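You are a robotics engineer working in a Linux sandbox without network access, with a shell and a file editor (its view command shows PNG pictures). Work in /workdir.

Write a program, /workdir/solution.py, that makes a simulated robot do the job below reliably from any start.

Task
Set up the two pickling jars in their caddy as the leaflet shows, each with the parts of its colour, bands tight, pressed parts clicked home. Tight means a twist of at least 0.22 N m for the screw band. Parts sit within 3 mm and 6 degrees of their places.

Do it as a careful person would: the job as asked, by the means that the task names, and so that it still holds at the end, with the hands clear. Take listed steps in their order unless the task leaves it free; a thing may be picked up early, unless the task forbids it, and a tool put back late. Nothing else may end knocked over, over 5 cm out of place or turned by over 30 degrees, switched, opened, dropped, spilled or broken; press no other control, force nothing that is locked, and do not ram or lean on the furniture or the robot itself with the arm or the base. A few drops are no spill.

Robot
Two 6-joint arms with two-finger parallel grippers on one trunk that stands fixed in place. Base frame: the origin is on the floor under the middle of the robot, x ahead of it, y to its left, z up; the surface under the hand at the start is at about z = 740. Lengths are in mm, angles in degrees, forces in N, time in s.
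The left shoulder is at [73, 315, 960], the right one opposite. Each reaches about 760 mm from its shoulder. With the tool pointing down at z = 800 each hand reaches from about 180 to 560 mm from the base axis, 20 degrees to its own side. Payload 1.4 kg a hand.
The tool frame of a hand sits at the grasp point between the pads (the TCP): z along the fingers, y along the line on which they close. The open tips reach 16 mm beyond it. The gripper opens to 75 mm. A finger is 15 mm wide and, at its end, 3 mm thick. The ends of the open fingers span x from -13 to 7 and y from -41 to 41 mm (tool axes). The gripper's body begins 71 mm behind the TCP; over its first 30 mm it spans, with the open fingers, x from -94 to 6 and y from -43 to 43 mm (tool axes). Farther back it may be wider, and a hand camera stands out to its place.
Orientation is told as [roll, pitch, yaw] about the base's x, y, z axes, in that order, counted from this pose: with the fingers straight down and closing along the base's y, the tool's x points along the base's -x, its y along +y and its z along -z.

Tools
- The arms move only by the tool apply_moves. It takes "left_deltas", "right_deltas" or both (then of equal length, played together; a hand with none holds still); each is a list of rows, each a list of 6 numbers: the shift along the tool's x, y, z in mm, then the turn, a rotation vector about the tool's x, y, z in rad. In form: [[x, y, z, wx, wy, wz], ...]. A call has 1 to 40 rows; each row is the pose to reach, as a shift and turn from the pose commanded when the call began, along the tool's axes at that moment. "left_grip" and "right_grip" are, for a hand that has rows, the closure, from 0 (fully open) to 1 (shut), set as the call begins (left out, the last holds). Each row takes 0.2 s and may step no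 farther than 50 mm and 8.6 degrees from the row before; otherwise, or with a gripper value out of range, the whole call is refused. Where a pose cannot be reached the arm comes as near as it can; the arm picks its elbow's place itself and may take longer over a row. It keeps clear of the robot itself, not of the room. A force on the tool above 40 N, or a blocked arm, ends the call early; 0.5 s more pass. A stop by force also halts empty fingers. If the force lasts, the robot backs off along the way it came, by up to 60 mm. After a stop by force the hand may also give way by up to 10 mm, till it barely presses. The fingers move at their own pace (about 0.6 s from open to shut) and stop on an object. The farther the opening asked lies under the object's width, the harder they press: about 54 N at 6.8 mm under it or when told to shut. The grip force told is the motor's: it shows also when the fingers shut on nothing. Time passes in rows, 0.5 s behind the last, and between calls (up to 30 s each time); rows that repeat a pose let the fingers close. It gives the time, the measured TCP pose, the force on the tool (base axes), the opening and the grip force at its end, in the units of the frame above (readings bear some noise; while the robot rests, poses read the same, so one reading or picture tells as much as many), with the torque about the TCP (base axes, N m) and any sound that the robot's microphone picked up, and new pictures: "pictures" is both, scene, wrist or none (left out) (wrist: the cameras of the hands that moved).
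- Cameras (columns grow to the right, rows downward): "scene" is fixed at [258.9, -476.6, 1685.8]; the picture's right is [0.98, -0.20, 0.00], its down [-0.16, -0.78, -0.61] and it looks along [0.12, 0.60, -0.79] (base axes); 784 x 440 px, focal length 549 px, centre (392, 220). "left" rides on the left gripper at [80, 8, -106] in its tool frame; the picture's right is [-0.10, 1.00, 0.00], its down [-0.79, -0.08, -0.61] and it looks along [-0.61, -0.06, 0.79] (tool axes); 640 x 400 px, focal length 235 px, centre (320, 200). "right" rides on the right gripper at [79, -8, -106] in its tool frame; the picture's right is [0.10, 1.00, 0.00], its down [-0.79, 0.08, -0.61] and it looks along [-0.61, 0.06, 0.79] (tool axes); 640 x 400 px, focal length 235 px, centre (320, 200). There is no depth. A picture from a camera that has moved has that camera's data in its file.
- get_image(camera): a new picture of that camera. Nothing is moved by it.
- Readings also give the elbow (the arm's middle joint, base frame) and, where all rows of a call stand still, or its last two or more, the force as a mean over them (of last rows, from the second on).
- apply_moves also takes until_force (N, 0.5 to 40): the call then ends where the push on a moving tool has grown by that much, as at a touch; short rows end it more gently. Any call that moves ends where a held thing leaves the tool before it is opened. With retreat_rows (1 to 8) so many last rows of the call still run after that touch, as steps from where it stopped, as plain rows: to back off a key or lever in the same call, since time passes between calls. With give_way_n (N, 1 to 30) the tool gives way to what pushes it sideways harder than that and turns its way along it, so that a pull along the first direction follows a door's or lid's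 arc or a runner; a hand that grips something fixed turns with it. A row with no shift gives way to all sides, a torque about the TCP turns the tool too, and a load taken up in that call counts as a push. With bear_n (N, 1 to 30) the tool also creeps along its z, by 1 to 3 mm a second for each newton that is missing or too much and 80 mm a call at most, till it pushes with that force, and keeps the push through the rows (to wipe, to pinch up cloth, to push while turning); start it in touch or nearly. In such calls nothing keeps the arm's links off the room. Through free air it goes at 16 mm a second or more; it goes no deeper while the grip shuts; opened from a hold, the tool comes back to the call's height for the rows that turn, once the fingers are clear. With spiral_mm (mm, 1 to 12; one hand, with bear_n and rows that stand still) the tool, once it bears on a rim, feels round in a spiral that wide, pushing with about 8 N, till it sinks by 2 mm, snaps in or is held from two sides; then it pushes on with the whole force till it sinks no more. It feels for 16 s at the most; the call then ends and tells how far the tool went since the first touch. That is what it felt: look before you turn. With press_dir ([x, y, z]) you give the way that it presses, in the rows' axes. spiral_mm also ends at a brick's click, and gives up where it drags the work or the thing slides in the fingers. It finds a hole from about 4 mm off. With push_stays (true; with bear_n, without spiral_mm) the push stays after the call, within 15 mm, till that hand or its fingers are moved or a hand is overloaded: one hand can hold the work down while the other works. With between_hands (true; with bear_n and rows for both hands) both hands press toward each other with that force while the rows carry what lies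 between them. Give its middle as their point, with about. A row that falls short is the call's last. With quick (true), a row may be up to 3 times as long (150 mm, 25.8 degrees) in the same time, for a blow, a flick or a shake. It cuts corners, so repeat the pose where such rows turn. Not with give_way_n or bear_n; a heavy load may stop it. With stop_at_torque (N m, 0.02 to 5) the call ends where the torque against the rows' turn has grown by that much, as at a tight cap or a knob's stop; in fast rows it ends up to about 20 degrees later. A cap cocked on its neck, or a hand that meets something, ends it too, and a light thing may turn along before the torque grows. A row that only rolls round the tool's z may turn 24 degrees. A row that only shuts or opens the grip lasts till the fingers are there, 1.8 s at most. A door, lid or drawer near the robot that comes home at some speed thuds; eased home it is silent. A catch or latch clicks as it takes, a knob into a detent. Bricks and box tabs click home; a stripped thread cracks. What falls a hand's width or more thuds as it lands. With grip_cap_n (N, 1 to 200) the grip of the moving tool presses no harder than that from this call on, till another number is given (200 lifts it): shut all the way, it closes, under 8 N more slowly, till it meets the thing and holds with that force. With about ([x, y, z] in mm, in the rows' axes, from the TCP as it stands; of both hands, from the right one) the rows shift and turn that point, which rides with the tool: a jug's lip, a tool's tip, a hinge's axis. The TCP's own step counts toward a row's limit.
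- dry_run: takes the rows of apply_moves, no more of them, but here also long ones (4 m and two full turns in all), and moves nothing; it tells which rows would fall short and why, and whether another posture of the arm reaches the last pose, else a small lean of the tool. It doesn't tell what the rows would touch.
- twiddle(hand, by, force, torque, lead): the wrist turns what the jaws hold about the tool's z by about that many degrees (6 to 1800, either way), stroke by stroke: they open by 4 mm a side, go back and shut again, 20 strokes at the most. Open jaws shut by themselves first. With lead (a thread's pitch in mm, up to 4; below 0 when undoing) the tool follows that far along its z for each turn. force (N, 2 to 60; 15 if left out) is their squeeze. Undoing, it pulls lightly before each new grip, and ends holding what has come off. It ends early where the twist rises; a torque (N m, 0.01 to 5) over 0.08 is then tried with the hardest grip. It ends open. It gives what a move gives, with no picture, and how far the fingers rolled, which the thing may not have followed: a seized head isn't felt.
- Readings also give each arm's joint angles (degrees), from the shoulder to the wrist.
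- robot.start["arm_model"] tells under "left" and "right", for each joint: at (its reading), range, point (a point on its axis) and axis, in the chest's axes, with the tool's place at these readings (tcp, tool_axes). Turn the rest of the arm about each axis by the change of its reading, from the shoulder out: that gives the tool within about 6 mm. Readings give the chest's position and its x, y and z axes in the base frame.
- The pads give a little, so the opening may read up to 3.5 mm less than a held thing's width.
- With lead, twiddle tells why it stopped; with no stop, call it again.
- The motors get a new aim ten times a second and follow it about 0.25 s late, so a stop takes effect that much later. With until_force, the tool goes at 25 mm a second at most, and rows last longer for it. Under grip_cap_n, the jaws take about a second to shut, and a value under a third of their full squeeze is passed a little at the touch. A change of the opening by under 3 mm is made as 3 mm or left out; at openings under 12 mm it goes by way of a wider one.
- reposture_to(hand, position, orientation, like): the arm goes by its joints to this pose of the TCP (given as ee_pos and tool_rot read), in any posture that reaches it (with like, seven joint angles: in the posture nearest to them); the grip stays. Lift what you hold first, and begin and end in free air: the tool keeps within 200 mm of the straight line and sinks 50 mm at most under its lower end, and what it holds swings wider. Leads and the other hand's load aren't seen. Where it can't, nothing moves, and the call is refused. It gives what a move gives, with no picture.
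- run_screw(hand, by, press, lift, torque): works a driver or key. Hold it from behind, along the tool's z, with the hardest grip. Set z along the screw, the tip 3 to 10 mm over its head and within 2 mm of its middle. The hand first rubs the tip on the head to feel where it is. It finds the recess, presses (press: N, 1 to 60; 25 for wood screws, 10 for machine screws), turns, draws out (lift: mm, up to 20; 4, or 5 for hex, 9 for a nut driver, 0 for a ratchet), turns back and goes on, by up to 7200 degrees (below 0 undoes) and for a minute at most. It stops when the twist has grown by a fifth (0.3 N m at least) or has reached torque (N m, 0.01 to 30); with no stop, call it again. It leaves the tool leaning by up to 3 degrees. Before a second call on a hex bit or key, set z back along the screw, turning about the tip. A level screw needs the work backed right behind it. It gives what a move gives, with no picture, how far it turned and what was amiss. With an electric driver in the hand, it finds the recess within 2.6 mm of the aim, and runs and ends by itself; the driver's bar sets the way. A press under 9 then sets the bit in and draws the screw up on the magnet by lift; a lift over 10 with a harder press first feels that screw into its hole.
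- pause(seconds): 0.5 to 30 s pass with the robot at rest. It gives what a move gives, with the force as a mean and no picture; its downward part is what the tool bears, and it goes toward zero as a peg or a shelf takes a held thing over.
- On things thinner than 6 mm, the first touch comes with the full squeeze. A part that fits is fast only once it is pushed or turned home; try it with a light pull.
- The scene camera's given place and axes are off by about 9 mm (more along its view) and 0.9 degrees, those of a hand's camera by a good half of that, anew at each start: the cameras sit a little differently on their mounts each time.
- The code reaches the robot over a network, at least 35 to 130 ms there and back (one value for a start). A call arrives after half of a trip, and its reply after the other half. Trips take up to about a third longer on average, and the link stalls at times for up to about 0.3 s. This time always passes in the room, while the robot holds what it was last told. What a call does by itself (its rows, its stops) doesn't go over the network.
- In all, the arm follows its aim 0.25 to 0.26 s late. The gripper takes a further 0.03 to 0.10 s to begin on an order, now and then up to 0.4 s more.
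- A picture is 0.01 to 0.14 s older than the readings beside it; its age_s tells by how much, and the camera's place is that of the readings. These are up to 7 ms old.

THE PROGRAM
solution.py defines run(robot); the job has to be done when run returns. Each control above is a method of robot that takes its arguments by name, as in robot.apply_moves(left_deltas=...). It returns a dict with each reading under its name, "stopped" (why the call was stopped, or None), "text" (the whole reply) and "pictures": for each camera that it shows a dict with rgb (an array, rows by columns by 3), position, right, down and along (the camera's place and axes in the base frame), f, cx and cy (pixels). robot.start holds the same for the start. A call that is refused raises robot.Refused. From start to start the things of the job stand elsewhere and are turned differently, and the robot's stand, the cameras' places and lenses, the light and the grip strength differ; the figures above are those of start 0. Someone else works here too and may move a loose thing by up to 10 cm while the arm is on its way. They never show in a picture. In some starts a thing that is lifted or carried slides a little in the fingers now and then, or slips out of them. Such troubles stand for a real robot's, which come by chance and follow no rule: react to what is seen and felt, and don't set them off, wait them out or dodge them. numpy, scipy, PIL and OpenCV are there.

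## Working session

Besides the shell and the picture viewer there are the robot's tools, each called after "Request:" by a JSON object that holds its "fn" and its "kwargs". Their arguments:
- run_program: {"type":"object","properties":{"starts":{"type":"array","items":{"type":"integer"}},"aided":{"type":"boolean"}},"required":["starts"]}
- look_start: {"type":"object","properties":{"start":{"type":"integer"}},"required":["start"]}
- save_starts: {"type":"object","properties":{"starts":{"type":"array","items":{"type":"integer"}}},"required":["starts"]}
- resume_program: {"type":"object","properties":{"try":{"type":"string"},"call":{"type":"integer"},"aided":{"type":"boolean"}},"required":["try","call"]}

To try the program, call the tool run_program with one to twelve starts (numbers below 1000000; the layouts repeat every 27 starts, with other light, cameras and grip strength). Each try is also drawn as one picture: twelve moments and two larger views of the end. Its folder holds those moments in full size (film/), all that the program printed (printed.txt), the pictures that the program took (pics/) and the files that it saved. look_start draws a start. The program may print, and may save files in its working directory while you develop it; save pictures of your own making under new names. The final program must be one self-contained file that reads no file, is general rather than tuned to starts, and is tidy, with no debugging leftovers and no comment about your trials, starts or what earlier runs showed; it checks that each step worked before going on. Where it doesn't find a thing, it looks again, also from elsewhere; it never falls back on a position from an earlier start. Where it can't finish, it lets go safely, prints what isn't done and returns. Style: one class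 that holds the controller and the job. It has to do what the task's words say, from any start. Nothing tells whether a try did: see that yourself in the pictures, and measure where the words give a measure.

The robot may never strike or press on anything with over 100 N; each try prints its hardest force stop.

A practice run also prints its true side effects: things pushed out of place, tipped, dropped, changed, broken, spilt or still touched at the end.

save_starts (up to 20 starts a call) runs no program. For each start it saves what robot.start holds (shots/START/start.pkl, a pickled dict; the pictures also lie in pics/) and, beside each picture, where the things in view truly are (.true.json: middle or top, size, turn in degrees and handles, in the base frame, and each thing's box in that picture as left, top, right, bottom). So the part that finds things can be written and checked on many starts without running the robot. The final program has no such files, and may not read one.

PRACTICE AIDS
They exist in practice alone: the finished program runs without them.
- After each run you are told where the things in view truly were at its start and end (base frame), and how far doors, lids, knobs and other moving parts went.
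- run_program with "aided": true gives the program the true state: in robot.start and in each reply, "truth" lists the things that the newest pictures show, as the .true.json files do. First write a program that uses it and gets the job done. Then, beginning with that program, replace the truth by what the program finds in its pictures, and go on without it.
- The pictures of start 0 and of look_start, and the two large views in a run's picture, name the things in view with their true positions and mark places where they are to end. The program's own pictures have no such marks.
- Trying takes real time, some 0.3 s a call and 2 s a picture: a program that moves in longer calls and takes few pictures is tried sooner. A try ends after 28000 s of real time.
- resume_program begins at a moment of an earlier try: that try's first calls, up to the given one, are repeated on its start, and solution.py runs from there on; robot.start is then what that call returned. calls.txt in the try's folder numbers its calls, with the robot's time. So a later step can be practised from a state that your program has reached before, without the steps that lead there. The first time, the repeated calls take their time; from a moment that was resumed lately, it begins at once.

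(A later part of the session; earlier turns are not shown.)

```bash
cd /workdir; cat src/d_hand.py src/e_model.py
```

```text
# ---------------------------------------------------------------- the hand

PAD = np.array([-1.0, 0.0, 9.0])
OPEN = 75.0
# Balls that fill the hand, as x, y, z and radius; a finger's y is counted from the face of its pad.
FINGER_BALLS = np.array([
    [4, 1.5, 14, 2], [3, 2.5, 7, 3], [2, 3.5, -2, 4], [1, 4.5, -12, 5], [-2, 8, -27, 8], [-6, 11, -44, 12],
    [-7, 13, -62, 14], [-6, 1.5, 13, 2], [-10, 2, 6, 2.5], [-17, 2.5, -2, 3], [-25, 3, -11, 3.5], [-33, 4, -20, 4],
    [-44, 5, -32, 5], [-58, 5, -45, 6], [-75, 5, -55, 7], [-88, 4, -62, 6], [-25, 8, -40, 9], [-35, 10, -60, 12],
    [-58, 8, -62, 9]])
BODY_BALLS = np.array([[x, y, -86, 18] for x in (-10, -44, -78) for y in (-29, 0, 29)] + [
    [-44, 0, -122, 38], [-44, 0, -166, 42], [87, 0, -115, 25], [55, 0, -135, 18], [20, 0, -140, 18]])
ARM_RADII = np.array([45, 40, 40])


def hand_balls(opening):
    finger = FINGER_BALLS + [0, opening / 2, 0, 0]
    return np.vstack([finger, finger * [1, -1, 1, 1], BODY_BALLS])


def arm_balls(poses):
    """Centres of balls round the wrist and the forearm."""
    elbow, wrist = poses[..., 2, :3, 3], poses[..., 3, :3, 3]
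    return np.stack([wrist, 0.7 * wrist + 0.3 * elbow, 0.4 * wrist + 0.6 * elbow], axis=-2)


def hand_pose(point, yaw, pitch):
    """The tool's pose with the pads at a point; below zero, pitch swings the fingers ahead."""
    return frame(point, spin(2, yaw) @ spin(1, pitch) @ DOWN) @ frame(-PAD)


def lean(tool):
    """A tool's pitch in degrees."""
    return np.degrees(np.arctan2(tool[..., 2, 0], -tool[..., 2, 2]))


def rolled(tools, angles):
    """Tools turned about their pads so that one finger sinks and the other rises."""
    pads = apply(tools, PAD[None])[..., 0, :]
    turns = np.cross(tools[..., :3, 1], UP) * angles[..., None]
    return frame(pads, Rotation.from_rotvec(turns.reshape(-1, 3)).as_matrix().reshape(turns.shape + (3,))) @ frame(-pads) @ tools


def raised(T, height):
    return frame(np.multiply.outer(height, UP)) @ T


def joint_margin(geometry, q):
    return np.minimum(q - geometry.limits[:, 0], geometry.limits[:, 1] - q).min(-1)


def trunk_gap(geometry, q, balls):
    """How far the hand stays from the zone that the robot keeps clear round its trunk."""
    P = abs(apply(tool_at(geometry, q), balls[:, :3]))
    return (length(np.maximum(P - TRUNK, 0)) - balls[:, 3]).min(-1) - 32


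def paced(geometry, postures, speed):
    """Rows of postures along a path, with a soft start and end, at a speed in mm a row."""
    postures = np.array(postures)
    turns = np.degrees(abs(np.diff(postures, axis=0)))
    shifts = length(np.diff(tool_at(geometry, postures)[:, :3, 3], axis=0))
    way = np.r_[0, np.cumsum(np.max([turns.max(1) / 3, turns.sum(1) / 7, shifts / speed], axis=0) + 1e-6)]
    count = int(way[-1] + min(way[-1], 2) + 1)
    steps = np.minimum(np.minimum(np.arange(1, count + 1), np.arange(count, 0, -1)), 3)
    return np.column_stack([np.interp(np.cumsum(steps) * way[-1] / steps.sum(), way, q) for q in postures.T])


def subdivided(geometry, start, commands):
    """The commands within the joints' limits, with rows put in where a step would be too long."""
    commands = np.clip(np.vstack([start, commands]), *geometry.limits.T)
    tools = tool_at(geometry, commands)
    steps = pose_to_step(inverse(tools[:-1]) @ tools[1:])
    counts = 1 + np.maximum(length(steps[:, :3]) / 47, length(steps[:, 3:]) / 0.14).astype(int)
    return np.vstack([np.linspace(a, b, count + 1)[1:] for a, b, count in zip(commands, commands[1:], counts)])

# ---------------------------------------------------------------- the job

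SIDES = ("left", "right")
COLOURS = ("purple", "orange")
STACK = ("jar", "weight", "lid", "band", "grommet", "airlock", "bell", "cap")
PICKLES = {"purple": "cabbage", "orange": "carrot"}
PLAIN = {"caddy": "brown", "weight": "white", "bell": "white", "band": "metal",
         "tamper": "wood", "holder": "wood", "block": "wood"}
MAP = np.stack(np.meshgrid(np.arange(100, 1200, 10.0), np.arange(-1000, 1000, 10.0), TABLE, indexing="ij"), -1)[:, :, 0]


# How a part is held: its width, the lowest height of the fingertips, the squeeze, its weight, the best lean of the
# fingers with its leeway, and the most roll, in degrees. Where it goes: on what and how high; how far above that place it
# meets the mouth, and how far above it the part is let go or comes to rest under the given push.
# How it lies: the height of its widest section, and the tilts at which it can rest, the usual one first.
PARTS = {kind: Record(**dict(zip("width floor squeeze weight lean leeway roll on height depth rest push waist tilts".split(), row)))
         for kind, row in {
    "jar": (50, 91, 200, 3.8, -10, 25, 0, "caddy", 10, 24, 0, 2, 50, (0,)),
    "weight": (13.6, 15, 30, 0.4, -20, 10, 10, "jar", 73.3, 29, 1.5, 0, 5, (0, 90, 128)),
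    "lid": (23.8, 9, 40, 0, -10, 25, 0, "jar", 97, 5, 0, 6, 6, (0, 141, 180)),
    "band": (58, 2.5, 40, 0, -5, 20, 0, "jar", 92.3, 12, 6.2, 4, 7, (0, 90, 180)),
    "grommet": (22, 9.5, 6, 0, -10, 20, 20, "lid", 10.5, 7.5, 0.5, 5, 12.5, (0, 56, 90, 180)),
    "airlock": (33, 30, 30, 0, -10, 20, 0, "grommet", 2.5, 14.5, 5, 0, 38, (90, 180)),
    "bell": (22, 24, 15, 0, -10, 25, 0, "airlock", 26, 34, 11.5, 0, 17, (0, 90, 180)),
    "cap": (39, 2.5, 30, 0, -10, 20, 0, "airlock", 49, 11, 1, 4, 6, (0, 90, 180)),
    "tamper": (22, 83, 30, 0.2, -20, 25, 0, "caddy", 10, 24, 0, 2, 89, (0, 90))}.items()}
CLICKING = ("grommet", "airlock", "cap")
FASTENED = CLICKING + ("band",)
TIGHT = 0.4
RELAY, HOPELESS = 5, 60
INNER_VIEWS = [(280, 300, 950, -25, 3), (300, 110, 950, -5, 0), (450, 120, 980, -35, -20), (440, 310, 980, -5, -15)]
OUTER_VIEWS = [(470, 500, 980, 10, -18), (300, 500, 950, 35, 0)]


def ancestors(thing):
    return [thing] + ancestors(thing.parent) if hasattr(thing, "kind") else []


def title(thing):
    return f"{thing.jar} {thing.kind}" if thing.jar else thing.kind


def tilt(pose):
    return np.degrees(np.arccos(np.clip(pose[2, 2], -1, 1)))


def pad_height(thing, pitch):
    """How high above a part's foot the pads take it: to fit it, or to set it upright."""
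    part, tips = PARTS[thing.kind], 7 * (abs(np.cos(pitch)) + abs(np.sin(pitch)))
    if not thing.righting:
        return part.floor + tips
    return np.where(np.cos(pitch) > 0, np.maximum(part.waist, 2.5 + tips), np.minimum(part.waist, thing.form.height - 2.5 - tips))


def standing(yaw=0.0):
    return frame(R=spin(2, yaw))


def resting(kind, tilt, yaws):
    """Poses of a thing on the plane z = 0, its middle above the origin and its top tipped toward each yaw."""
    form, angle = SHAPES[kind], np.radians(tilt)
    height = max((s.r * np.sin(angle) + (form.height / 2 - s.z) * np.cos(angle)).max() for s in form.hull)
    return list(frame(height * UP, spin(2, np.asarray(yaws)) @ spin(1, angle)) @ frame(-form.middle))


def stances(kind, upset=False):
    """The poses in which a thing may lie on the table: as it is laid out or, after a fall, all."""
    turns, tilts = SHAPES[kind].turns, PARTS[kind].tilts[:None if upset else 1] if kind in PARTS else (0,)
    return [pose for tilt in tilts for pose in resting(kind, tilt, np.radians(
        np.arange(0, 360 / turns, 7.5) if turns else np.arange(0, 360, 15 if tilt % 180 else 360)))]


class Mishap(Exception):
    """A move did not go as planned."""


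class DeadEnd(Mishap):
    """Trying the same again would not help."""


class Pickler:
    """The controller and the job."""

    def __init__(self, robot):
        self.robot = robot
        self.covariance = np.zeros((0, 0))
        self.nodes, self.chance = [], np.random.default_rng(0)
        self.arms = [self.new_arm(side, robot.start) for side in SIDES]
        self.things = [self.new_thing(kind, colour) for kind in STACK for colour in COLOURS]
        self.caddy, self.tamper, self.holder = (self.new_thing(kind) for kind in ("caddy", "tamper", "holder"))
        self.things += [self.caddy, self.tamper, self.holder, self.new_thing("block"), self.new_thing("block")]
        self.attach(self.tamper, self.holder, frame(HOLDER_FLOOR * UP), doubt((0.7, 0.7, 0.3), (1.5, 1.5, 0)))
        self.tamper.known = False
        self.leaflet, self.active, self.order = None, self.arms[0], []
        self.table = np.zeros(MAP.shape[:2], bool)
        self.table_edges = np.zeros((0, 3))

    # ------------------------------------------------------------ the model and its filter

    def new_slot(self, covariance):
        size = len(self.covariance)
        self.covariance = np.pad(self.covariance, (0, len(covariance)))
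        self.covariance[size:, size:] = covariance
        return slice(size, size + len(covariance))

    def new_node(self, parent, local, covariance, **rest):
        slot = self.new_slot(covariance)
        self.nodes.append(Record(parent=parent, local=local, slot=slot, loose=np.zeros((6, 6)), **rest))
        return self.nodes[-1]

    def new_thing(self, kind, colour=None):
        shade = PICKLES[colour] if kind == "jar" else PLAIN.get(kind, colour)
        return self.new_node(None, frame(), np.zeros((6, 6)), kind=kind, jar=colour, shade=shade, form=SHAPES[kind],
                             known=False, sought=False, upset=False, seen=None, misses=0, snags=0, fast=False, done=False,
                             righting=False, width=0, faces=np.zeros(4))

    def new_arm(self, side, start):
        geometry = arm_geometry(start["arm_model"][side], np.round(start["chest position"]))
        foot = geometry.points[0]
        base = self.new_node(None, frame(foot), doubt((15, 6, 6), (0.4, 0.8, 0.01)))
        arm = Record(side=side, geometry=geometry, base=base, errors=np.zeros(JOINT_DOUBT.shape), held=None,
                     slot=self.new_slot(np.diag(JOINT_DOUBT.ravel() ** 2)), slack=np.zeros(6), load=np.zeros(3),
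                     outward=np.sign(foot[1]), opening=start[side + "_gripper_width"], bias=np.zeros(6), out=False,
                     green=np.array([0.0, -0.18, 4.7]), shut=False, goal=np.zeros(6), shunned=[])
        arm.q = arm.command = self.joints_read(arm, start)
        arm.present = arm.q, arm.slack
        picture = start["pictures"][side]
        axes = Rotation.from_matrix(np.c_[picture["right"], picture["down"], picture["along"]]).as_matrix()
        mount = inverse(tool_at(geometry, arm.q)) @ frame(picture["position"], axes)
        arm.camera = self.new_node(arm, mount, doubt(5, 0.5))
        arm.fingers = self.new_node(arm, frame(), np.zeros((6, 6)), kind="fingers", form=SHAPES["fingers"], shade="dark")
        return arm

    @staticmethod
    def joints_read(arm, reply):
        """The joint readings, sharpened by the finer reading of the tool's position."""
        q = arm.geometry.sign * (np.radians(reply[arm.side + "_joint angles"])[JOINTS] - REST)
        poses = links(arm.geometry, q)
        rates = np.cross(joint_axes(poses), poses[6, :3, 3] - poses[:6, :3, 3])
        return q + rates @ np.linalg.solve(rates.T @ rates + 2e4 * np.eye(3), reply[arm.side + "_ee_pos"] - poses[6, :3, 3])

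    def locate(self, node):
        """A node's pose in the base frame, and how the filter's state moves it. An arm stands for its tool."""
        if node is None:
            return np.eye(4), np.zeros((6, len(self.covariance)))
        if hasattr(node, "geometry"):
            T, rates = self.locate(node.base)
            terms = error_terms(node.geometry, node.q, node.load, node.slack)
            poses = T @ frame(-node.geometry.points[0]) @ links(node.geometry, node.q + (terms * node.errors).sum(0))
            axes = joint_axes(poses)
            screws = np.c_[np.cross(poses[:6, :3, 3], axes), axes].T
            rates[:, node.slot] = (screws[:, None] * terms).reshape(6, -1)
            return poses[6], rates
        T, rates = self.locate(node.parent)
        T = T @ node.local
        rates[:, node.slot] = adjoint(T)
        return T, rates

    def pose(self, node):
        if node is None or hasattr(node, "geometry"):
            return self.locate(node)[0]
        return self.pose(node.parent) @ node.local

    def middle(self, thing):
        return apply(self.pose(thing), thing.form.middle[None])[0]

    def relative(self, origin, node):
        (A, origin_rates), (B, rates) = self.locate(origin), self.locate(node)
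        return inverse(A) @ B, adjoint(inverse(B)) @ (rates - origin_rates)

    def attach(self, thing, parent, local, covariance, loose=np.zeros((6, 6))):
        """Starts a thing's estimate anew, at a pose in its parent's frame; loose is how it may shift unnoticed."""
        thing.parent, thing.local, thing.loose, thing.known, thing.misses = parent, local, loose, True, 0
        self.covariance[thing.slot], self.covariance[:, thing.slot] = 0, 0
        self.covariance[thing.slot, thing.slot] = covariance

    def put_on_table(self, thing, pose, shift, turn):
        axes = np.kron(np.eye(2), pose[:3, :3])
        turns = bool(thing.form.turns or abs(pose[2, 2]) < 0.95)
        self.attach(thing, None, pose, axes.T @ doubt((shift, shift, 0.1), (0.1, 0.1, turn * turns)) @ axes,
                    axes.T @ doubt((3, 3, 0), (0, 0, turns * min(200 / thing.form.radius, 8))) @ axes)

    def assume(self, arm, q, slack):
        """Takes a new posture; the drift of the joints fades with the way gone."""
        keep = np.exp(-abs(q - arm.q).sum() / np.radians(25) - 0.03)
        drift = np.arange(6, 12) + arm.slot.start
        arm.q, arm.slack = q, slack
        arm.errors[1] *= keep
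        self.covariance[drift] *= keep
        self.covariance[:, drift] *= keep
        self.covariance[drift, drift] += (1 - keep ** 2) * JOINT_DOUBT[1] ** 2

    def correct(self, origin, node, fitted):
        """The iterated update of the filter by a pose that was fitted to a picture."""
        H, b, total = fitted.H, fitted.b, np.zeros(len(self.covariance))
        for _ in range(3):
            A, rates = self.relative(origin, node)
            gain = self.covariance @ rates.T @ np.linalg.inv(np.eye(6) + H @ rates @ self.covariance @ rates.T)
            change = gain @ (b - H @ (pose_to_step(inverse(fitted.A) @ A) - rates @ total)) - total
            total += change
            steps = step_to_pose(np.array([change[other.slot] for other in self.nodes]))
            for other, step in zip(self.nodes, steps):
                other.local = other.local @ step
            for arm in self.arms:
                arm.errors += change[arm.slot].reshape(JOINT_DOUBT.shape)
            if abs(change).max() < 0.5:
                break
        self.covariance -= gain @ H @ rates @ self.covariance
        self.covariance = (self.covariance + self.covariance.T) / 2

    # ------------------------------------------------------------ seeing

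    def new_view(self, arm, picture):
        view = Record(arm=arm, q=arm.q, slack=arm.slack, opening=arm.opening, rgb=picture["rgb"], f=picture["f"],
                      centre=np.array([picture["cx"], picture["cy"]]) - 0.5, mask=np.zeros(picture["rgb"].shape[:2], bool))
        view.mask = gripper_mask(view, inverse(arm.camera.local), view.opening)
        arm.green = develop(view, arm.green)
        return view

    def recall(self, view):
        """Puts the arm of the model where it stood for a picture, and gives the camera's pose."""
        if view.arm.q is not view.q:
            self.assume(view.arm, view.q, view.slack)
        return self.pose(view.arm.camera)

    def visible(self, view, thing, points, A):
        """Which points of a thing neither the gripper nor any known thing hides."""
        P = apply(A, points)
        if thing.kind == "fingers":
            return in_sight(view, P, False) & (points[:, 2] > -45)
        at_tool = apply(view.arm.camera.local, P)
        between = (abs(at_tool[:, 1]) < view.opening / 2 + 1) & (length(at_tool) < 60)
        seen = in_sight(view, P, ~between)
        camera = self.pose(view.arm.camera)
        for other in self.things:
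            if other.known and seen.any():
                B = inverse(A) if other is thing else inverse(self.pose(other)) @ camera
                seen[seen] = ~hidden(other.form, apply(B, P[seen]), B[:3, 3])
        return seen

    def observe(self, view, thing, start=None, thorough=False):
        """Fits a thing to a picture and learns from it. True if it's there, False if not, None if out of sight."""
        expected, rates = self.relative(view.arm.camera, thing)
        spread, loose = rates @ self.covariance @ rates.T, thing.loose * (4 if thorough else 1)
        start = expected if start is None else start
        trials = [(start, spread, False), (start, spread, True)] + [(start, spread + loose, True)] * bool(loose.any())
        if thorough:
            steps = self.chance.multivariate_normal(np.zeros(6), spread + loose, 16, check_valid="ignore")
            trials += [(A, spread + loose, True) for A in start @ step_to_pose(steps)]
        best = None
        for A, covariance, coarse in trials:
            fitted = fit(view, thing.form, thing.shade, A, expected, covariance,
                         lambda points, A: self.visible(view, thing, points, A), coarse)
            if fitted and (not best or fitted.merit > best.merit + 0.03 and (fitted.count > 40 or covariance is spread)):
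                best = fitted
            if best and best.merit > 0.45 + 0.1 * thorough:
                break
        thing.fitted = best
        if not best or best.merit < (0.4 if thing.kind == "fingers" else 0):
            return False if best else None
        if misfit(best, expected, spread) > 25:
            self.covariance[thing.slot, thing.slot] += loose
        self.correct(view.arm.camera, thing, best)
        if thing.kind == "jar":
            self.read_label(view, thing)
        return True

    def observe_all(self, view):
        """Fits the things that appear large enough, the largest first, and notes which were seen."""
        camera = self.recall(view)
        for thing in self.things:
            thing.seen, thing.size = None, thing.form.bound * view.f / length(self.pose(thing)[:3, 3] - camera[:3, 3])
        for thing in sorted(self.things, key=lambda thing: -thing.size):
            if thing.known and thing.size > 7 and not (thing.done and thing.kind in ("weight", "bell")):
                thing.seen = self.observe(view, thing)

    def read_label(self, view, jar):
        """Gathers for each face of a jar how surely it shows the label, a band lighter than the strips beside it."""
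        A = self.relative(view.arm.camera, jar)[0]
        spots = LABEL + np.array([[[x, 0, z] for x in np.linspace(-16, 16, 13)] for z in (-16, -8, 8, 16)])
        for face in range(4):
            eye = inverse(A @ standing(face * np.pi / 2))[:3, 3] - LABEL
            points = spots @ spin(2, face * np.pi / 2).T
            seen = self.visible(view, jar, points.reshape(-1, 3), A).reshape(4, -1).all(0)
            if -eye[1] > 0.3 * length(eye) and seen.sum() > 3:
                light = np.log(sample(view.rgb, project(view, apply(A, points[:, seen])))[..., 1:] + 4).mean(-1)
                contrast = min(np.median(light[1] - light[0]), np.median(light[2] - light[3]))
                jar.faces[face] = np.clip(jar.faces[face] + np.clip(contrast / 0.15 - 1.3, -1, 1) * seen.mean(), -4, 4)

    def face_label(self, jar):
        """Turns a jar's frame to its likeliest label, and tells whether that is sure."""
        best = jar.faces.argmax()
        turn = adjoint(standing(best * np.pi / 2))
        jar.local, jar.faces = jar.local @ standing(best * np.pi / 2), np.roll(jar.faces, -best)
        jar.loose = turn.T @ jar.loose @ turn
        self.covariance[jar.slot] = turn.T @ self.covariance[jar.slot]
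        self.covariance[:, jar.slot] = self.covariance[:, jar.slot] @ turn
        return jar.faces[0] - jar.faces[1:].max() > 1.4

    def covered(self, view, camera, leaflet_too):
        """The pixels taken by the gripper, by known things and, if asked, by the leaflet."""
        image = np.zeros(view.mask.shape, np.uint8)
        for thing in self.things:
            if thing.known:
                image |= silhouette(view, patches(thing.form.hull), inverse(camera) @ self.pose(thing))
        if leaflet_too and self.leaflet is not None:
            image |= silhouette(view, [(np.vstack([LEAFLET, LEAFLET * [1, 1, 0]]), 1)], inverse(camera) @ self.leaflet)
        return grown(image, 2) | view.mask

    def find_caddy(self, views):
        """Finds the caddy in pictures of cameras that may still be far off, and sets those right by it."""
        caddy, found = self.caddy, []
        for view in views:
            found += sightings(view, self.recall(view), caddy.form, caddy.shade, stances("caddy"), view.mask)
        found = sorted((s for s in found if s.overlap > 0.65), key=lambda s: -s.overlap * s.shown ** 2)
        for s in found:
            s.pose = inverse(s.camera) @ s.pose
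        for s in found:
            pose = self.recall(s.view) @ s.pose
            ways = [s.pose, s.pose @ standing(np.pi)]
            if not caddy.known:
                votes = [sum(sample(tint(s.view, colour), project(s.view, apply(A, np.array(list(product(
                    x + np.arange(-20, 21, 5), TAG_Y + np.arange(-20, 21, 4), [34])))))[None]).mean()
                    * (colour == "purple") for colour, x in POCKETS.items()) for A in ways]
                if max(votes) > 25:
                    start = ways[np.argmax(votes)]
                    pose = self.recall(s.view) @ start
                    self.put_on_table(caddy, frame([*pose[:2, 3], TABLE], spin(2, heading(pose[:3, 0]))), 40, 10)
                    caddy.known = bool(self.observe(s.view, caddy, start))
            elif length(pose[:2, 3] - caddy.local[:2, 3]) < 90:
                self.observe(s.view, caddy, ways[int(pose[:3, 0] @ caddy.local[:3, 0] < 0)])

    def map_table(self, views):
        """Marks where the table was seen, and takes the outline of that."""
        for view in views:
            P = apply(inverse(self.recall(view)), MAP)
            green = sample(tint(view, "table"), project(view, P)) > 200
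            self.table |= green & in_sight(view, P) & (length(P) < 1000)
        solid_part = cv2.morphologyEx(np.uint8(self.table), cv2.MORPH_OPEN, np.ones((5, 5), np.uint8))
        _, labels, boxes, _ = cv2.connectedComponentsWithStats(solid_part)
        if len(boxes) > 1:
            cells = np.float32(MAP[labels == 1 + boxes[1:, 4].argmax()][:, :2])
            box = cv2.boxPoints(cv2.minAreaRect(cells)).astype(float)
            middles = (box + np.roll(box, 1, axis=0)) / 2
            normals = (middles - box.mean(0)) / length(middles - box.mean(0))[:, None]
            self.table_edges = np.c_[normals, (normals * middles).sum(1)]

    def on_table(self, points):
        """How far points lie inside the table's outline."""
        return (self.table_edges[:, 2] - points[..., :2] @ self.table_edges[:, :2].T).min(-1)

    def find_leaflet(self, views):
        """Searches the pose at which the leaflet's margin is white, with no white just beyond it."""
        across, up = LEAFLET[0] - LEAFLET[1], LEAFLET[2] - LEAFLET[1]

        def border(inset):
            u, v = np.array([(a, b) for a, b in product(np.linspace(0, 1, 9), np.linspace(0, 1, 5))
                             if a in (0, 1) or b == 0]).T[:, :, None]
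            return (LEAFLET[1] + u * across + v * up
                    + inset * ((1 - 2 * u) * across / length(across) + (1 - 2 * v) * up / length(up)))

        cameras = [inverse(self.recall(view)) for view in views]
        best, spans = np.array([750, self.pose(self.caddy)[1, 3], 0]), np.array([300, 360, 1.2])
        for count, gap in ((25, 30), (9, 14), (9, 8), (9, 5)):
            grid = best + spans * np.array(list(product(np.linspace(-1, 1, count), repeat=3)))
            poses = frame(np.c_[grid[:, :2], np.full(len(grid), TABLE)], spin(2, grid[:, 2]))
            score = np.zeros(len(grid))
            for sign in (1, -1):
                points = apply(poses, border(sign * gap)).astype(np.float32)
                for view, camera in zip(views, cameras):
                    P = apply(camera.astype(np.float32), points)
                    score += sign * (in_sight(view, P) * (sample(tint(view, "white"), project(view, P)) - 100)).sum(1)
            best, spans = grid[score.argmax()], spans * 3 / (count - 1)
        self.leaflet = poses[score.argmax()]

    def find(self, wanted, views):
        """Looks for things on the table; each goes to the spot at which most pictures show its shape."""
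        groups = {(thing.kind, thing.shade, thing.upset): [] for thing in wanted}
        for view in views:
            camera = self.recall(view)
            covers = [self.covered(view, camera, leaflet_too) for leaflet_too in (False, True)]
            for (kind, shade, upset), found in groups.items():
                form = SHAPES["stand" if kind == "holder" and self.tamper.parent is self.holder else kind]
                found += sightings(view, camera, form, shade, stances(kind, upset), covers[shade in ("white", "metal", "wood")])
        choices = []
        for key, found in groups.items():
            for s in found:
                s.spot = apply(s.pose, SHAPES[key[0]].middle[None])[0]
                s.worth = (s.overlap - 0.3) ** 2 * s.shown * min(s.area / 200, 1)
            choices += [(s.overlap > 0.6, sum(t.worth for t in found if length(t.spot - s.spot) < 15) + s.worth, key, s)
                        for s in found if (s.overlap > 0.6 or key[0] == "airlock") and self.on_table(s.spot) > 0]
        for *_, key, s in sorted(choices, key=lambda choice: choice[:2], reverse=True):
            thing = next((t for t in wanted if not t.known and (t.kind, t.shade, t.upset) == key), None)
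            room = self.room(np.vstack([s.spot, apply(s.pose, corners(SHAPES[key[0]]))]), [t for t in self.things if t.known])
            if thing and room[0] > 6 and room.min() > -4:
                self.recall(s.view)
                before, thing.faces = thing.local if thing.local[2, 3] else s.pose, np.zeros(4)
                if thing is self.caddy and s.pose[:3, 0] @ before[:3, 0] < 0:
                    s.pose = s.pose @ standing(np.pi)
                self.put_on_table(thing, s.pose, 5, 8)
                if self.observe(s.view, thing, inverse(s.camera) @ s.pose):
                    self.mark(thing, True)
                else:
                    thing.known, thing.local = False, before

    def room(self, points, things, within=90.0):
        """The distance of points from the nearest of these things, up to a limit."""
        result = np.full(points.shape[:-1], within)
        for thing in things:
            T = self.pose(thing)
            near = length(points - apply(T, thing.form.middle[None])[0]) < thing.form.bound + within
            if near.any():
                result[near] = np.minimum(result[near], distance(thing.form, apply(inverse(T), points[near])))
        return result

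    def missing(self):
        return [thing for thing in self.things if not thing.known and thing.parent is None]

    def mark(self, thing, known):
        """Notes a thing as found or as lost, with all that sits on it."""
        for other in self.things:
            if thing in ancestors(other):
                other.known, other.sought = known, False

    def lose(self, thing):
        """Notes that a part has fallen, somewhere below the place where it was."""
        self.put_on_table(thing, frame([*self.middle(thing)[:2], TABLE]), 5, 5)
        thing.known, thing.sought, thing.upset, thing.fast = False, False, True, False

    def confirm(self, view, thing):
        """Searches a picture thoroughly for a thing that it didn't show at once; gives it up after repeated misses."""
        if thing.known and thing.seen is False:
            thing.seen = self.observe(view, thing, thorough=True)
            thing.misses = 0 if thing.seen else thing.misses + 1
            if thing.misses > 2 and thing.parent is None:
                self.mark(thing, False)
            elif thing.misses > 2 and thing.parent not in self.arms and not (thing.fast or thing.done):
                self.lose(thing)
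        return thing.known and thing.seen is not False

    def follow_changes(self, view):
        """Gives up the places of things that a picture doesn't show there, and looks for all that is missing."""
        camera = self.recall(view)
        for thing in self.things:
            if thing.seen:
                thing.misses = 0
            elif thing.seen is False and thing.parent is None and thing.fitted.count > 30:
                place = (silhouette(view, thing.form.tinted, inverse(camera) @ thing.local) > 0) & ~view.mask
                bare = place.sum() > 40 and tint(view, "table")[place].mean() > 150
                thing.misses += 3 if bare else thing.size > 25 and thing.fitted.coloured < 0.4
                self.mark(thing, thing.misses < 3)
        if self.missing():
            self.find(self.missing(), [view])

    def make_sense(self, views):
        """Builds the model from the pictures of the survey."""
        for view in views:
            self.observe(view, view.arm.fingers, thorough=True)
        for view in views:
            view.mask = gripper_mask(view, inverse(view.arm.camera.local), view.opening)
        self.find_caddy(views)
        if not self.caddy.known:
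            return
        self.map_table(views)
        self.find_leaflet(views)
        for coloured in (False, False, True, True):
            wanted = [thing for thing in self.missing() if coloured or thing.shade not in COLOURS]
            if wanted:
                self.find(wanted, views)
                for view in views:
                    self.observe_all(view)
        self.table[:] = False
        self.map_table(views)
        self.find_leaflet(views)
```

```bash
cd /workdir; cat src/f_move.py src/g_plan.py
```

```text
    # ------------------------------------------------------------ moving

    def take(self, reply):
        """Takes in the readings of a reply."""
        for arm in self.arms:
            q = self.joints_read(arm, reply)
            if abs(q - arm.q).max() > 0.002 or arm is self.active:
                self.assume(arm, q, np.clip(arm.slack + (q - arm.q) / np.radians(0.2), -1, 1))
            arm.present, arm.opening = (arm.q, arm.slack), reply[arm.side + "_gripper_width"]
            arm.force = np.array(reply.get(arm.side + "_mean force", reply[arm.side + "_ft_force"]))
            arm.moment = np.array(reply[arm.side + "_moment"])

    def return_to_present(self):
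        """Puts the arms of the model back, after earlier pictures were recalled."""
        for arm in self.arms:
            self.assume(arm, *arm.present)

    def send(self, arm, commands, opening=None, **options):
        """Plays rows of joint commands, in as many calls as they need; gives the last reply."""
        self.active, commands = arm, subdivided(arm.geometry, arm.command, commands)
        if opening is not None:
            options[arm.side + "_grip"], arm.shut = 1 - opening / OPEN, opening == 0
        for first in range(0, len(commands), 40):
            part = commands[first:first + 40]
            rows = pose_to_step(inverse(tool_at(arm.geometry, arm.command)) @ tool_at(arm.geometry, part))
            reply = self.robot.apply_moves(**{arm.side + "_deltas": rows.tolist()}, **options)
            self.take(reply)
            arm.command = part[-1]
            if arm.held and arm.held.kind in CLICKING and "snap" in reply.get("heard", ""):
                arm.held.fast = True
            if reply["stopped"] or "out of reach" in reply["text"]:
                arm.command, arm.bias = arm.q, np.zeros(6)
                if reply["stopped"] and "stop_at_torque" in options:
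                    break
                raise Mishap(reply["stopped"] or "the arm can't get there")
        return reply

    def true_links(self, arm, q):
        errors = (error_terms(arm.geometry, q, arm.load, arm.slack) * arm.errors).sum(-2)
        return self.pose(arm.base) @ frame(-arm.geometry.points[0]) @ links(arm.geometry, q + errors)

    def joints_to(self, arm, T):
        """The joint readings at which the tool truly stands at T."""
        q = true = joints_for(arm.geometry, frame(arm.geometry.points[0]) @ inverse(self.pose(arm.base)) @ T)
        for _ in range(2):
            q = true - (error_terms(arm.geometry, q, arm.load, arm.slack) * arm.errors).sum(-2)
        return q

    def yielding(self, arm, force, point=None, twist=0.0):
        """How far the command has to lead the joints for the tool to exert a force and a twist about the vertical."""
        poses = self.true_links(arm, arm.q)
        point = poses[6, :3, 3] if point is None else point
        return (torques(poses, point, force) + np.multiply.outer(twist, joint_axes(poses)[:, 2])) / STIFFNESS

    def follow(self, arm, postures, speed, **options):
        """Moves through free air along postures, with the command ahead by what friction and load hold back."""
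        path = np.vstack([arm.q, paced(arm.geometry, [arm.q, *postures], speed)])
        lead, commands, run = arm.command - arm.q, [], np.zeros(6)
        for step, q in zip(np.diff(path, axis=0), path[1:]):
            run = np.where(run * step > 0, run, 0) + step
            steady = arm.bias + FRICTION * np.sign(step) - self.yielding(arm, arm.load)
            lead = lead + (steady - lead) * np.minimum(abs(step) / (2 * FRICTION), 1)
            commands.append(q + lead)
        reply = self.send(arm, commands, **options)
        arm.bias = arm.bias + 0.4 * (abs(run) > 4 * FRICTION) * np.clip(path[-1] - arm.q, -0.02, 0.02)
        return reply

    def shortfall(self, arm, q, T):
        """By how many mm a posture, kept within the joints' limits, misses a pose."""
        tool = self.true_links(arm, np.clip(q, *arm.geometry.limits.T))[..., 6, :, :]
        return length(apply(tool, FINGER) - apply(T, FINGER)).max(-1)

    def glide(self, arm, goal, speed=12, **options):
        """Moves the tool along a straight line."""
        start = self.pose(arm)
        step, shares = pose_to_step(inverse(start) @ goal), np.linspace(0, 1, 7)[1:, None]
        tools = start @ step_to_pose(shares * step)
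        postures = self.joints_to(arm, tools)
        if self.shortfall(arm, postures, tools).max() > 6:
            raise Mishap("a pose is out of reach")
        return self.follow(arm, postures, speed, **options)

    def settle(self, arm, goal, sideways, upward, tries=4):
        """Repeats a short move until the held thing's foot, or else the pads, are within these tolerances."""
        point = np.r_[arm.held.local[:3, 3] if arm.held else PAD, 1]
        for _ in range(tries):
            tool = self.pose(arm)
            miss, turn = (tool - goal) @ point, pose_to_step(inverse(tool) @ goal)[3:]
            if length(miss[:2]) < sideways and abs(miss[2]) < upward and length(turn) < 0.025:
                break
            self.glide(arm, goal)

    def grip(self, arm, opening, force=200):
        """Sets the fingers and waits for them."""
        self.send(arm, [arm.command], opening, grip_cap_n=force)
        for _ in range(4):
            before = arm.opening
            self.send(arm, [arm.command] * 2)
            if abs(arm.opening - before) < 0.5:
                break

    def look(self, arm):
        """Takes a picture with a hand's camera and brings the model up to date."""
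        view = self.new_view(arm, self.robot.get_image(camera=arm.side)["pictures"][arm.side])
        if arm.opening > OPEN - 1:
            self.observe(view, arm.fingers)
        self.observe_all(view)
        if sum(thing.size * (1 if thing.seen else -1) for thing in self.things if thing.seen is not None) < 0:
            drift = np.arange(6, 12) + arm.slot.start
            self.covariance[drift, drift] += (8 * JOINT_DOUBT[1]) ** 2
            self.observe_all(view)
        self.follow_changes(view)
        return view

    def clearance(self, arm, q, balls, ignored=(), touched=(), alone=False):
        """The least gap between the arm and its surroundings, for each posture.

        The fingers alone may come near the things in touched, where None stands for the table.
        """
        poses = self.true_links(arm, q)
        P = np.concatenate([apply(poses[..., 6, :, :], balls[:, :3]), arm_balls(poses)], axis=-2)
        radii = np.r_[balls[:, 3], ARM_RADII]
        fingers = 100 * (np.arange(len(radii)) < 2 * len(FINGER_BALLS))
        things = [thing for thing in self.things if thing not in ignored and thing is not arm.held]
        gaps = [P[..., 2] - TABLE + fingers * (None in touched),
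                self.room(P, [thing for thing in things if thing not in touched]),
                self.room(P, [thing for thing in things if thing in touched]) + fingers]
        gaps += [edge[2] + (100 if abs(edge[1]) > 0.7 else 0) - P[..., :2] @ edge[:2]
                 for edge in self.table_edges if edge[0] > -0.7]
        if self.leaflet is not None:
            x, y, z = np.moveaxis(apply(inverse(self.leaflet), P), -1, 0)
            gaps.append(np.max([0.52 * z - 0.85 * x, abs(y) - LEAFLET[0, 1], z - LEAFLET[2, 2], -x], axis=0) - 8)
        other = self.true_links(self.other(arm), self.other(arm).q)
        centres = np.vstack([apply(other[6], np.array([[-15, 0, -30], [-44, 0, -100], [60, 0, -115]])), arm_balls(other)])
        gaps += [length(P - centre) - radius for centre, radius in zip(centres, (70, 75, 60, 60, 50, 50)) if not alone]
        return np.minimum((np.min(gaps, axis=0) - radii).min(-1), trunk_gap(arm.geometry, q, balls))

    def other(self, arm):
        return self.arms[arm is self.arms[0]]

    def balls(self, arm):
        """Balls that fill the hand and mark the corners of what it holds."""
        load = apply(arm.held.local, corners(arm.held.form)) if arm.held else np.zeros((0, 3))
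        return np.vstack([hand_balls(arm.opening), np.pad(load, ((0, 0), (0, 1)))])

    def withdraw(self, arm):
        """Takes the hand straight up, or back where it can't rise, until it is clear of everything."""
        for _ in range(4):
            tool, balls = self.pose(arm), self.balls(arm)
            now, steps = self.clearance(arm, arm.q, balls), np.arange(6, 127, 6.0)
            ways = UP - np.multiply.outer([0, 0.5, 1.5, 9], tool[:3, 2])
            goals = frame((ways / length(ways)[:, None])[:, None] * steps[:, None]) @ tool
            q = self.joints_to(arm, goals)
            gaps = self.clearance(arm, q, balls)
            rank = np.arange(len(ways))[:, None]
            fine = ((gaps > now - 1.5) | (rank == 0)) & (self.shortfall(arm, q, goals) < 3)
            worth = np.where(np.logical_and.accumulate(fine, axis=1), np.minimum(gaps, 15) - steps / 30 - rank, -np.inf)
            if now > 10 or worth.max() < now + 1:
                break
            self.glide(arm, goals.reshape(-1, 4, 4)[worth.argmax()])

    def route(self, arm, goal):
        """The shortest clear path to a posture, by way of raised and drawn back postures at both ends."""
        balls = self.balls(arm)
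        ends = np.array([arm.q, goal])
        tools, gaps = self.true_links(arm, ends)[:, 6], self.clearance(arm, ends, balls)
        tips = tools[:, :3, 3]

        def spare(start, end):
            q = np.linspace(start, end, int(abs(end - start).sum() / 0.04) + 3)
            away = length(self.true_links(arm, q)[:, None, 6, :3, 3] - tips)
            return (self.clearance(arm, q, balls) - np.minimum((gaps - 2 + 0.2 * away).min(1), 22)).min()

        vias = []
        for end, tool in zip(ends, tools):
            inward = (arm.geometry.points[0] - tool[:3, 3]) * [1, 1, 0]
            inward /= length(inward)
            across = np.cross(inward, UP)
            shifts = list(product(range(0, 241, 30), range(0, 241, 40), (0, -0.25)))
            postures = self.joints_to(arm, np.array([
                frame(tool[:3, 3] + up * UP + back * inward, Rotation.from_rotvec(swing * across).as_matrix() @ tool[:3, :3])
                for up, back, swing in shifts]))
            postures[0] = end
            vias.append([Record(q=q, cost=up + 0.8 * back - 300 * swing, end=end, spare=None)
                         for q, (up, back, swing) in zip(postures, shifts)
                         if joint_margin(arm.geometry, q) > 0.05 or up == back == swing == 0])
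        tested = 0
        for a, b in sorted(product(*vias), key=lambda pair: pair[0].cost + pair[1].cost + 60 * length(pair[0].q - pair[1].q)):
            for via in (a, b):
                via.spare = spare(via.end, via.q) if via.spare is None else via.spare
            if min(a.spare, b.spare) > 0:
                if spare(a.q, b.q) > 0:
                    return [a.q, b.q, goal]
                tested += 1
                if tested > 1500:
                    break
        raise Mishap("no clear path")

    def travel(self, arm, goal):
        """Takes the tool to a pose along a clear path, once the other arm is out of the way."""
        if self.other(arm).out:
            self.park(self.other(arm))
        arm.out, arm.goal, self.active = True, self.joints_to(arm, goal), arm
        self.withdraw(arm)
        self.follow(arm, self.route(arm, arm.goal), 25 if arm.held else 40)

    def park(self, arm):
        pitch = np.radians(lean(self.pose(arm))) if arm.held and arm.held.kind == "jar" else 0.0
        goal = hand_pose((235, 400 * arm.outward, 985), 0.5 * arm.outward, pitch)
        self.withdraw(arm)
        self.follow(arm, self.route(arm, self.joints_to(arm, goal)), 40)
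        arm.out = False

    # ------------------------------------------------------------ planning

    @contextmanager
    def foreseen(self, thing):
        """Shows the model as it will be at a part's turn, with the earlier parts in their seats."""
        earlier = [(t, t.parent, t.local) for t in self.order[:self.order.index(thing)] if not t.done]
        for other, *_ in earlier:
            other.parent, other.local = self.seat_of(other)
        try:
            yield
        finally:
            for other, parent, local in earlier:
                other.parent, other.local = parent, local

    def grasps(self, thing, pose, kinds, support, leeway, awkward=False):
        """For each arm and each kind of grasp of a part at a pose: its cost, and the tool's best pose for it.

        Awkward grasps are searched more finely, and may have one finger lower than the other.
        """
        part, on_end = PARTS[thing.kind], abs(pose[2, 2]) > 0.97
        yaws = np.radians(np.arange(0, 360, 360 if thing.form.turns else 180 if not on_end else 5 if awkward else 15))
        most = awkward * (part.roll if on_end else 30)
        yaws, rolls = np.array(list(product(yaws, np.radians(np.arange(-most, most + 1, 10 if on_end else 5))))).T[:, :, None]
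        tools = raised(rolled(pose @ standing(yaws) @ kinds, rolls), 7 * abs(rolls) * (not on_end))
        balls = hand_balls(min(thing.width + (10 if support else 16), OPEN))
        rise = part.depth - part.rest + 15 if support else 35
        middle = apply(pose, thing.form.middle[None])
        others = [t for t in self.things if t is not thing and t not in ancestors(support)]
        possible = (tools[..., 2, 2] < 0.1) & ((apply(tools, balls[:, :3])[..., 2] - balls[:, 3]).min(-1) > TABLE - 0.5)
        cost = np.full((2,) + possible.shape, np.inf)
        for arm, row in zip(self.arms, cost):
            fits = possible & (joint_margin(arm.geometry, joints_for(arm.geometry, tools)) > -0.05)
            q = self.joints_to(arm, raised(tools[fits], np.array([[0], [rise / 2], [rise]])))
            margin = np.degrees(joint_margin(arm.geometry, q).min(0))
            fits[fits], q, margin = margin > 8, q[:, margin > 8], margin[margin > 8]
            if fits.any():
                gap = self.clearance(arm, q, balls, [thing], [None] + ancestors(support), alone=True).min(0)
                rays = (apply(tools[fits], arm.camera.local[None, :3, 3]) - middle) * np.linspace(0.15, 0.7, 7)[:, None]
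                row[fits] = np.where(gap > 3, 0, np.inf) + (
                    8 * ramp(gap, 20, 0) ** 2 + 6 * ramp(margin, 30, 6) ** 2 + ((lean(tools[fits]) - part.lean) / leeway) ** 2
                    + (q[0, :, 5] / 1.6) ** 2 + (q[0, :, 4] / 0.6) ** 2 + 3 * ramp(self.room(middle + rays, others).min(1), 6, 0)
                    + sum(3 * np.exp(-(length(q[2] - goal) / 0.4) ** 2) for goal in arm.shunned))
        cost += (rolls / 0.2) ** 2
        if thing.kind == "band" and support:
            cost += sum(np.minimum(np.roll(cost, step, axis=1), 20) for step in (-2, -1, 1, 2)) / 8
        return Record(cost=cost.min(1).ravel(), tools=tools[cost.argmin(1), np.arange(len(kinds))].reshape(-1, 4, 4))

    def free_spots(self, thing):
        """Poses on the table, well apart, at which a part could be set down; a fallen one may be let go askew."""
        form, tilts = thing.form, PARTS[thing.kind].tilts
        cells = MAP[::2, ::2].reshape(-1, 3)
        cells = cells[(self.on_table(cells) > 55) & (cells[:, 0] > 230) & (cells[:, 0] < 560) & (abs(cells[:, 1]) < 560)]
        room = self.room(cells + 8 * UP, [t for t in self.things if t is not thing], 120.0) - form.bound
        spots = []
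        for cell, free in sorted(zip(cells, room), key=lambda pair: -min(pair[1], 45) + abs(pair[0][0] - 380) / 20):
            if free > 12 - form.height / 4 and all(length(cell - spot) > 70 for spot in spots):
                spots.append(cell)
        if thing.upset:
            spots = sorted(spots[:12], key=lambda spot: length(spot - self.middle(thing)))[:5]
            steady = np.degrees(np.arctan2(form.hull[0].r[0], form.height / 2))
            tilts = [t for t in tilts if t < 180] + [share * steady for share in (0.3, 0.6) if tilts[0] == 0]
        yaws = heading(self.pose(self.caddy)[:3, 0]) + np.radians(np.arange(0, 360, 30))
        return [frame(spot) @ stand for spot in spots for t in tilts[:None if thing.upset else 1]
                for stand in resting(thing.kind, t, yaws[:None if t or form.turns else 1])]

    def plan(self, thing, away=False):
        """The next leg of a part's way: to its seat, or to a spot on the table, for a new grasp or to put it away."""
        part, pose, (support, seat) = PARTS[thing.kind], self.pose(thing), self.seat_of(thing)
        held = thing.parent in self.arms
        if not held:
            thing.righting = thing.upset and (tilt(pose) > 100 or 2 * thing.form.radius > part.width + 1)
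            thing.width = 2 * thing.form.radius if thing.righting else part.width
        sideways = thing.upset or part.tilts[0] > 0 and thing.parent is not support
        leeway = 45 if sideways else part.leeway
        pitches = np.radians(np.arange(*(-180, 180) if thing.righting else (-130, 131) if sideways else (-60, 21), 5))
        yaws = np.radians(np.arange(0, 360, 15 if thing.form.turns else 360))
        fresh = hand_pose(pad_height(thing, pitches)[:, None] * UP, yaws[:, None], pitches).reshape(-1, 4, 4)

        def options(kinds, spots):
            return [self.grasps(thing, self.pose(support) @ seat, kinds, support, leeway)] + [
                self.grasps(thing, spot, kinds, None, leeway) for spot in spots]

        def onward(spots):
            if thing.upset:
                return [RELAY * (1 + tilt(spot) / 30) for spot in spots]
            with self.foreseen(thing):
                costs = np.array([end.cost for end in options(fresh, spots)])
            legs = np.array([(costs + row).min(1) for row in costs]) + RELAY
            best = np.minimum(legs[0], (legs[1:] + legs[0, 1:, None]).min(0, initial=np.inf))
            return list(np.minimum(best[1:], HOPELESS if away else np.inf))

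        if held:
            kinds = inverse(thing.local)[None]
            kinds = kinds if thing.form.turns else standing(np.pi / 2 - heading(kinds[0, :3, 1])) @ kinds
            start = Record(cost=np.array([0 if arm.held is thing else np.inf for arm in self.arms]), tools=[pose] * 2)
        else:
            kinds, start = fresh, self.grasps(thing, pose, fresh, thing.parent, leeway)
            if start.cost.min() > RELAY and thing.parent is None:
                start = self.grasps(thing, pose, fresh, None, leeway, awkward=True)
        ends, spots, rest = options(kinds, []), [], [np.inf if away or thing.righting else 0]
        reached = np.isfinite(start.cost).any()
        if reached and (start.cost + ends[0].cost).min() + rest[0] > RELAY + 2 and (away or not self.seated(thing)):
            spots = self.free_spots(thing)
            ends, rest = options(kinds, spots), rest + onward(spots)
        total = np.array([start.cost + end.cost + more for end, more in zip(ends, rest)])
        index, way = np.unravel_index(total.argmin(), total.shape)
        return Record(arm=self.arms[2 * way // total.shape[1]], grasp=inverse(pose) @ start.tools[way], reached=reached,
                      spot=spots[index - 1] if index else None, tool=ends[index].tools[way], cost=total[index, way])

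    def barred(self, thing):
        """Whether a part had better be fetched now, because it will be hard to get at when its turn comes."""
        with self.foreseen(thing):
            later = self.plan(thing)
        return not later.reached or later.cost > 2 * RELAY + 2 and min(later.cost - 2, HOPELESS) > self.plan(thing, True).cost

    def inspect(self, point, eyes, appeal=None):
        """Looks at a point with a free hand, from a place that appeals and is apart from the earlier ones in eyes."""
        choices = []
        for arm in self.arms:
            yaws, pitches, ranges = np.array(list(product(range(-75, 76, 25), range(-45, 16, 15), (200, 240, 300, 400)))).T
            R = spin(2, heading(point - arm.geometry.points[0]) + np.radians(yaws)) @ spin(1, np.radians(pitches)) @ DOWN
            places = point - ranges[:, None] * (R @ [-0.3, 0, 0.95])
            tools = frame(places, R) @ frame(-arm.camera.local[:3, 3])
            q = self.joints_to(arm, tools)
            fits = (joint_margin(arm.geometry, q) > 0.15) & (self.clearance(arm, q, hand_balls(OPEN), alone=True) > 35)
            blind = self.room(point + (places - point)[:, None] * np.linspace(0.25, 0.7, 7)[:, None], self.things).min(1) < 3
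            choices += [(min([200, *(length(eye - other) for other in eyes)]) / 150 - far / 400 + 0.2 * (arm is self.active)
                         + (appeal(eye) if appeal else 2 * (eye - point)[2] / far) - hid, arm, tool, eye)
                        for tool, eye, far, hid in zip(tools[fits], places[fits], ranges[fits], blind[fits]) if not arm.held]
        if not choices:
            return self.look(self.active)
        _, arm, tool, eye = max(choices, key=lambda choice: choice[0])
        eyes.append(eye)
        self.travel(arm, tool)
        return self.look(arm)
```

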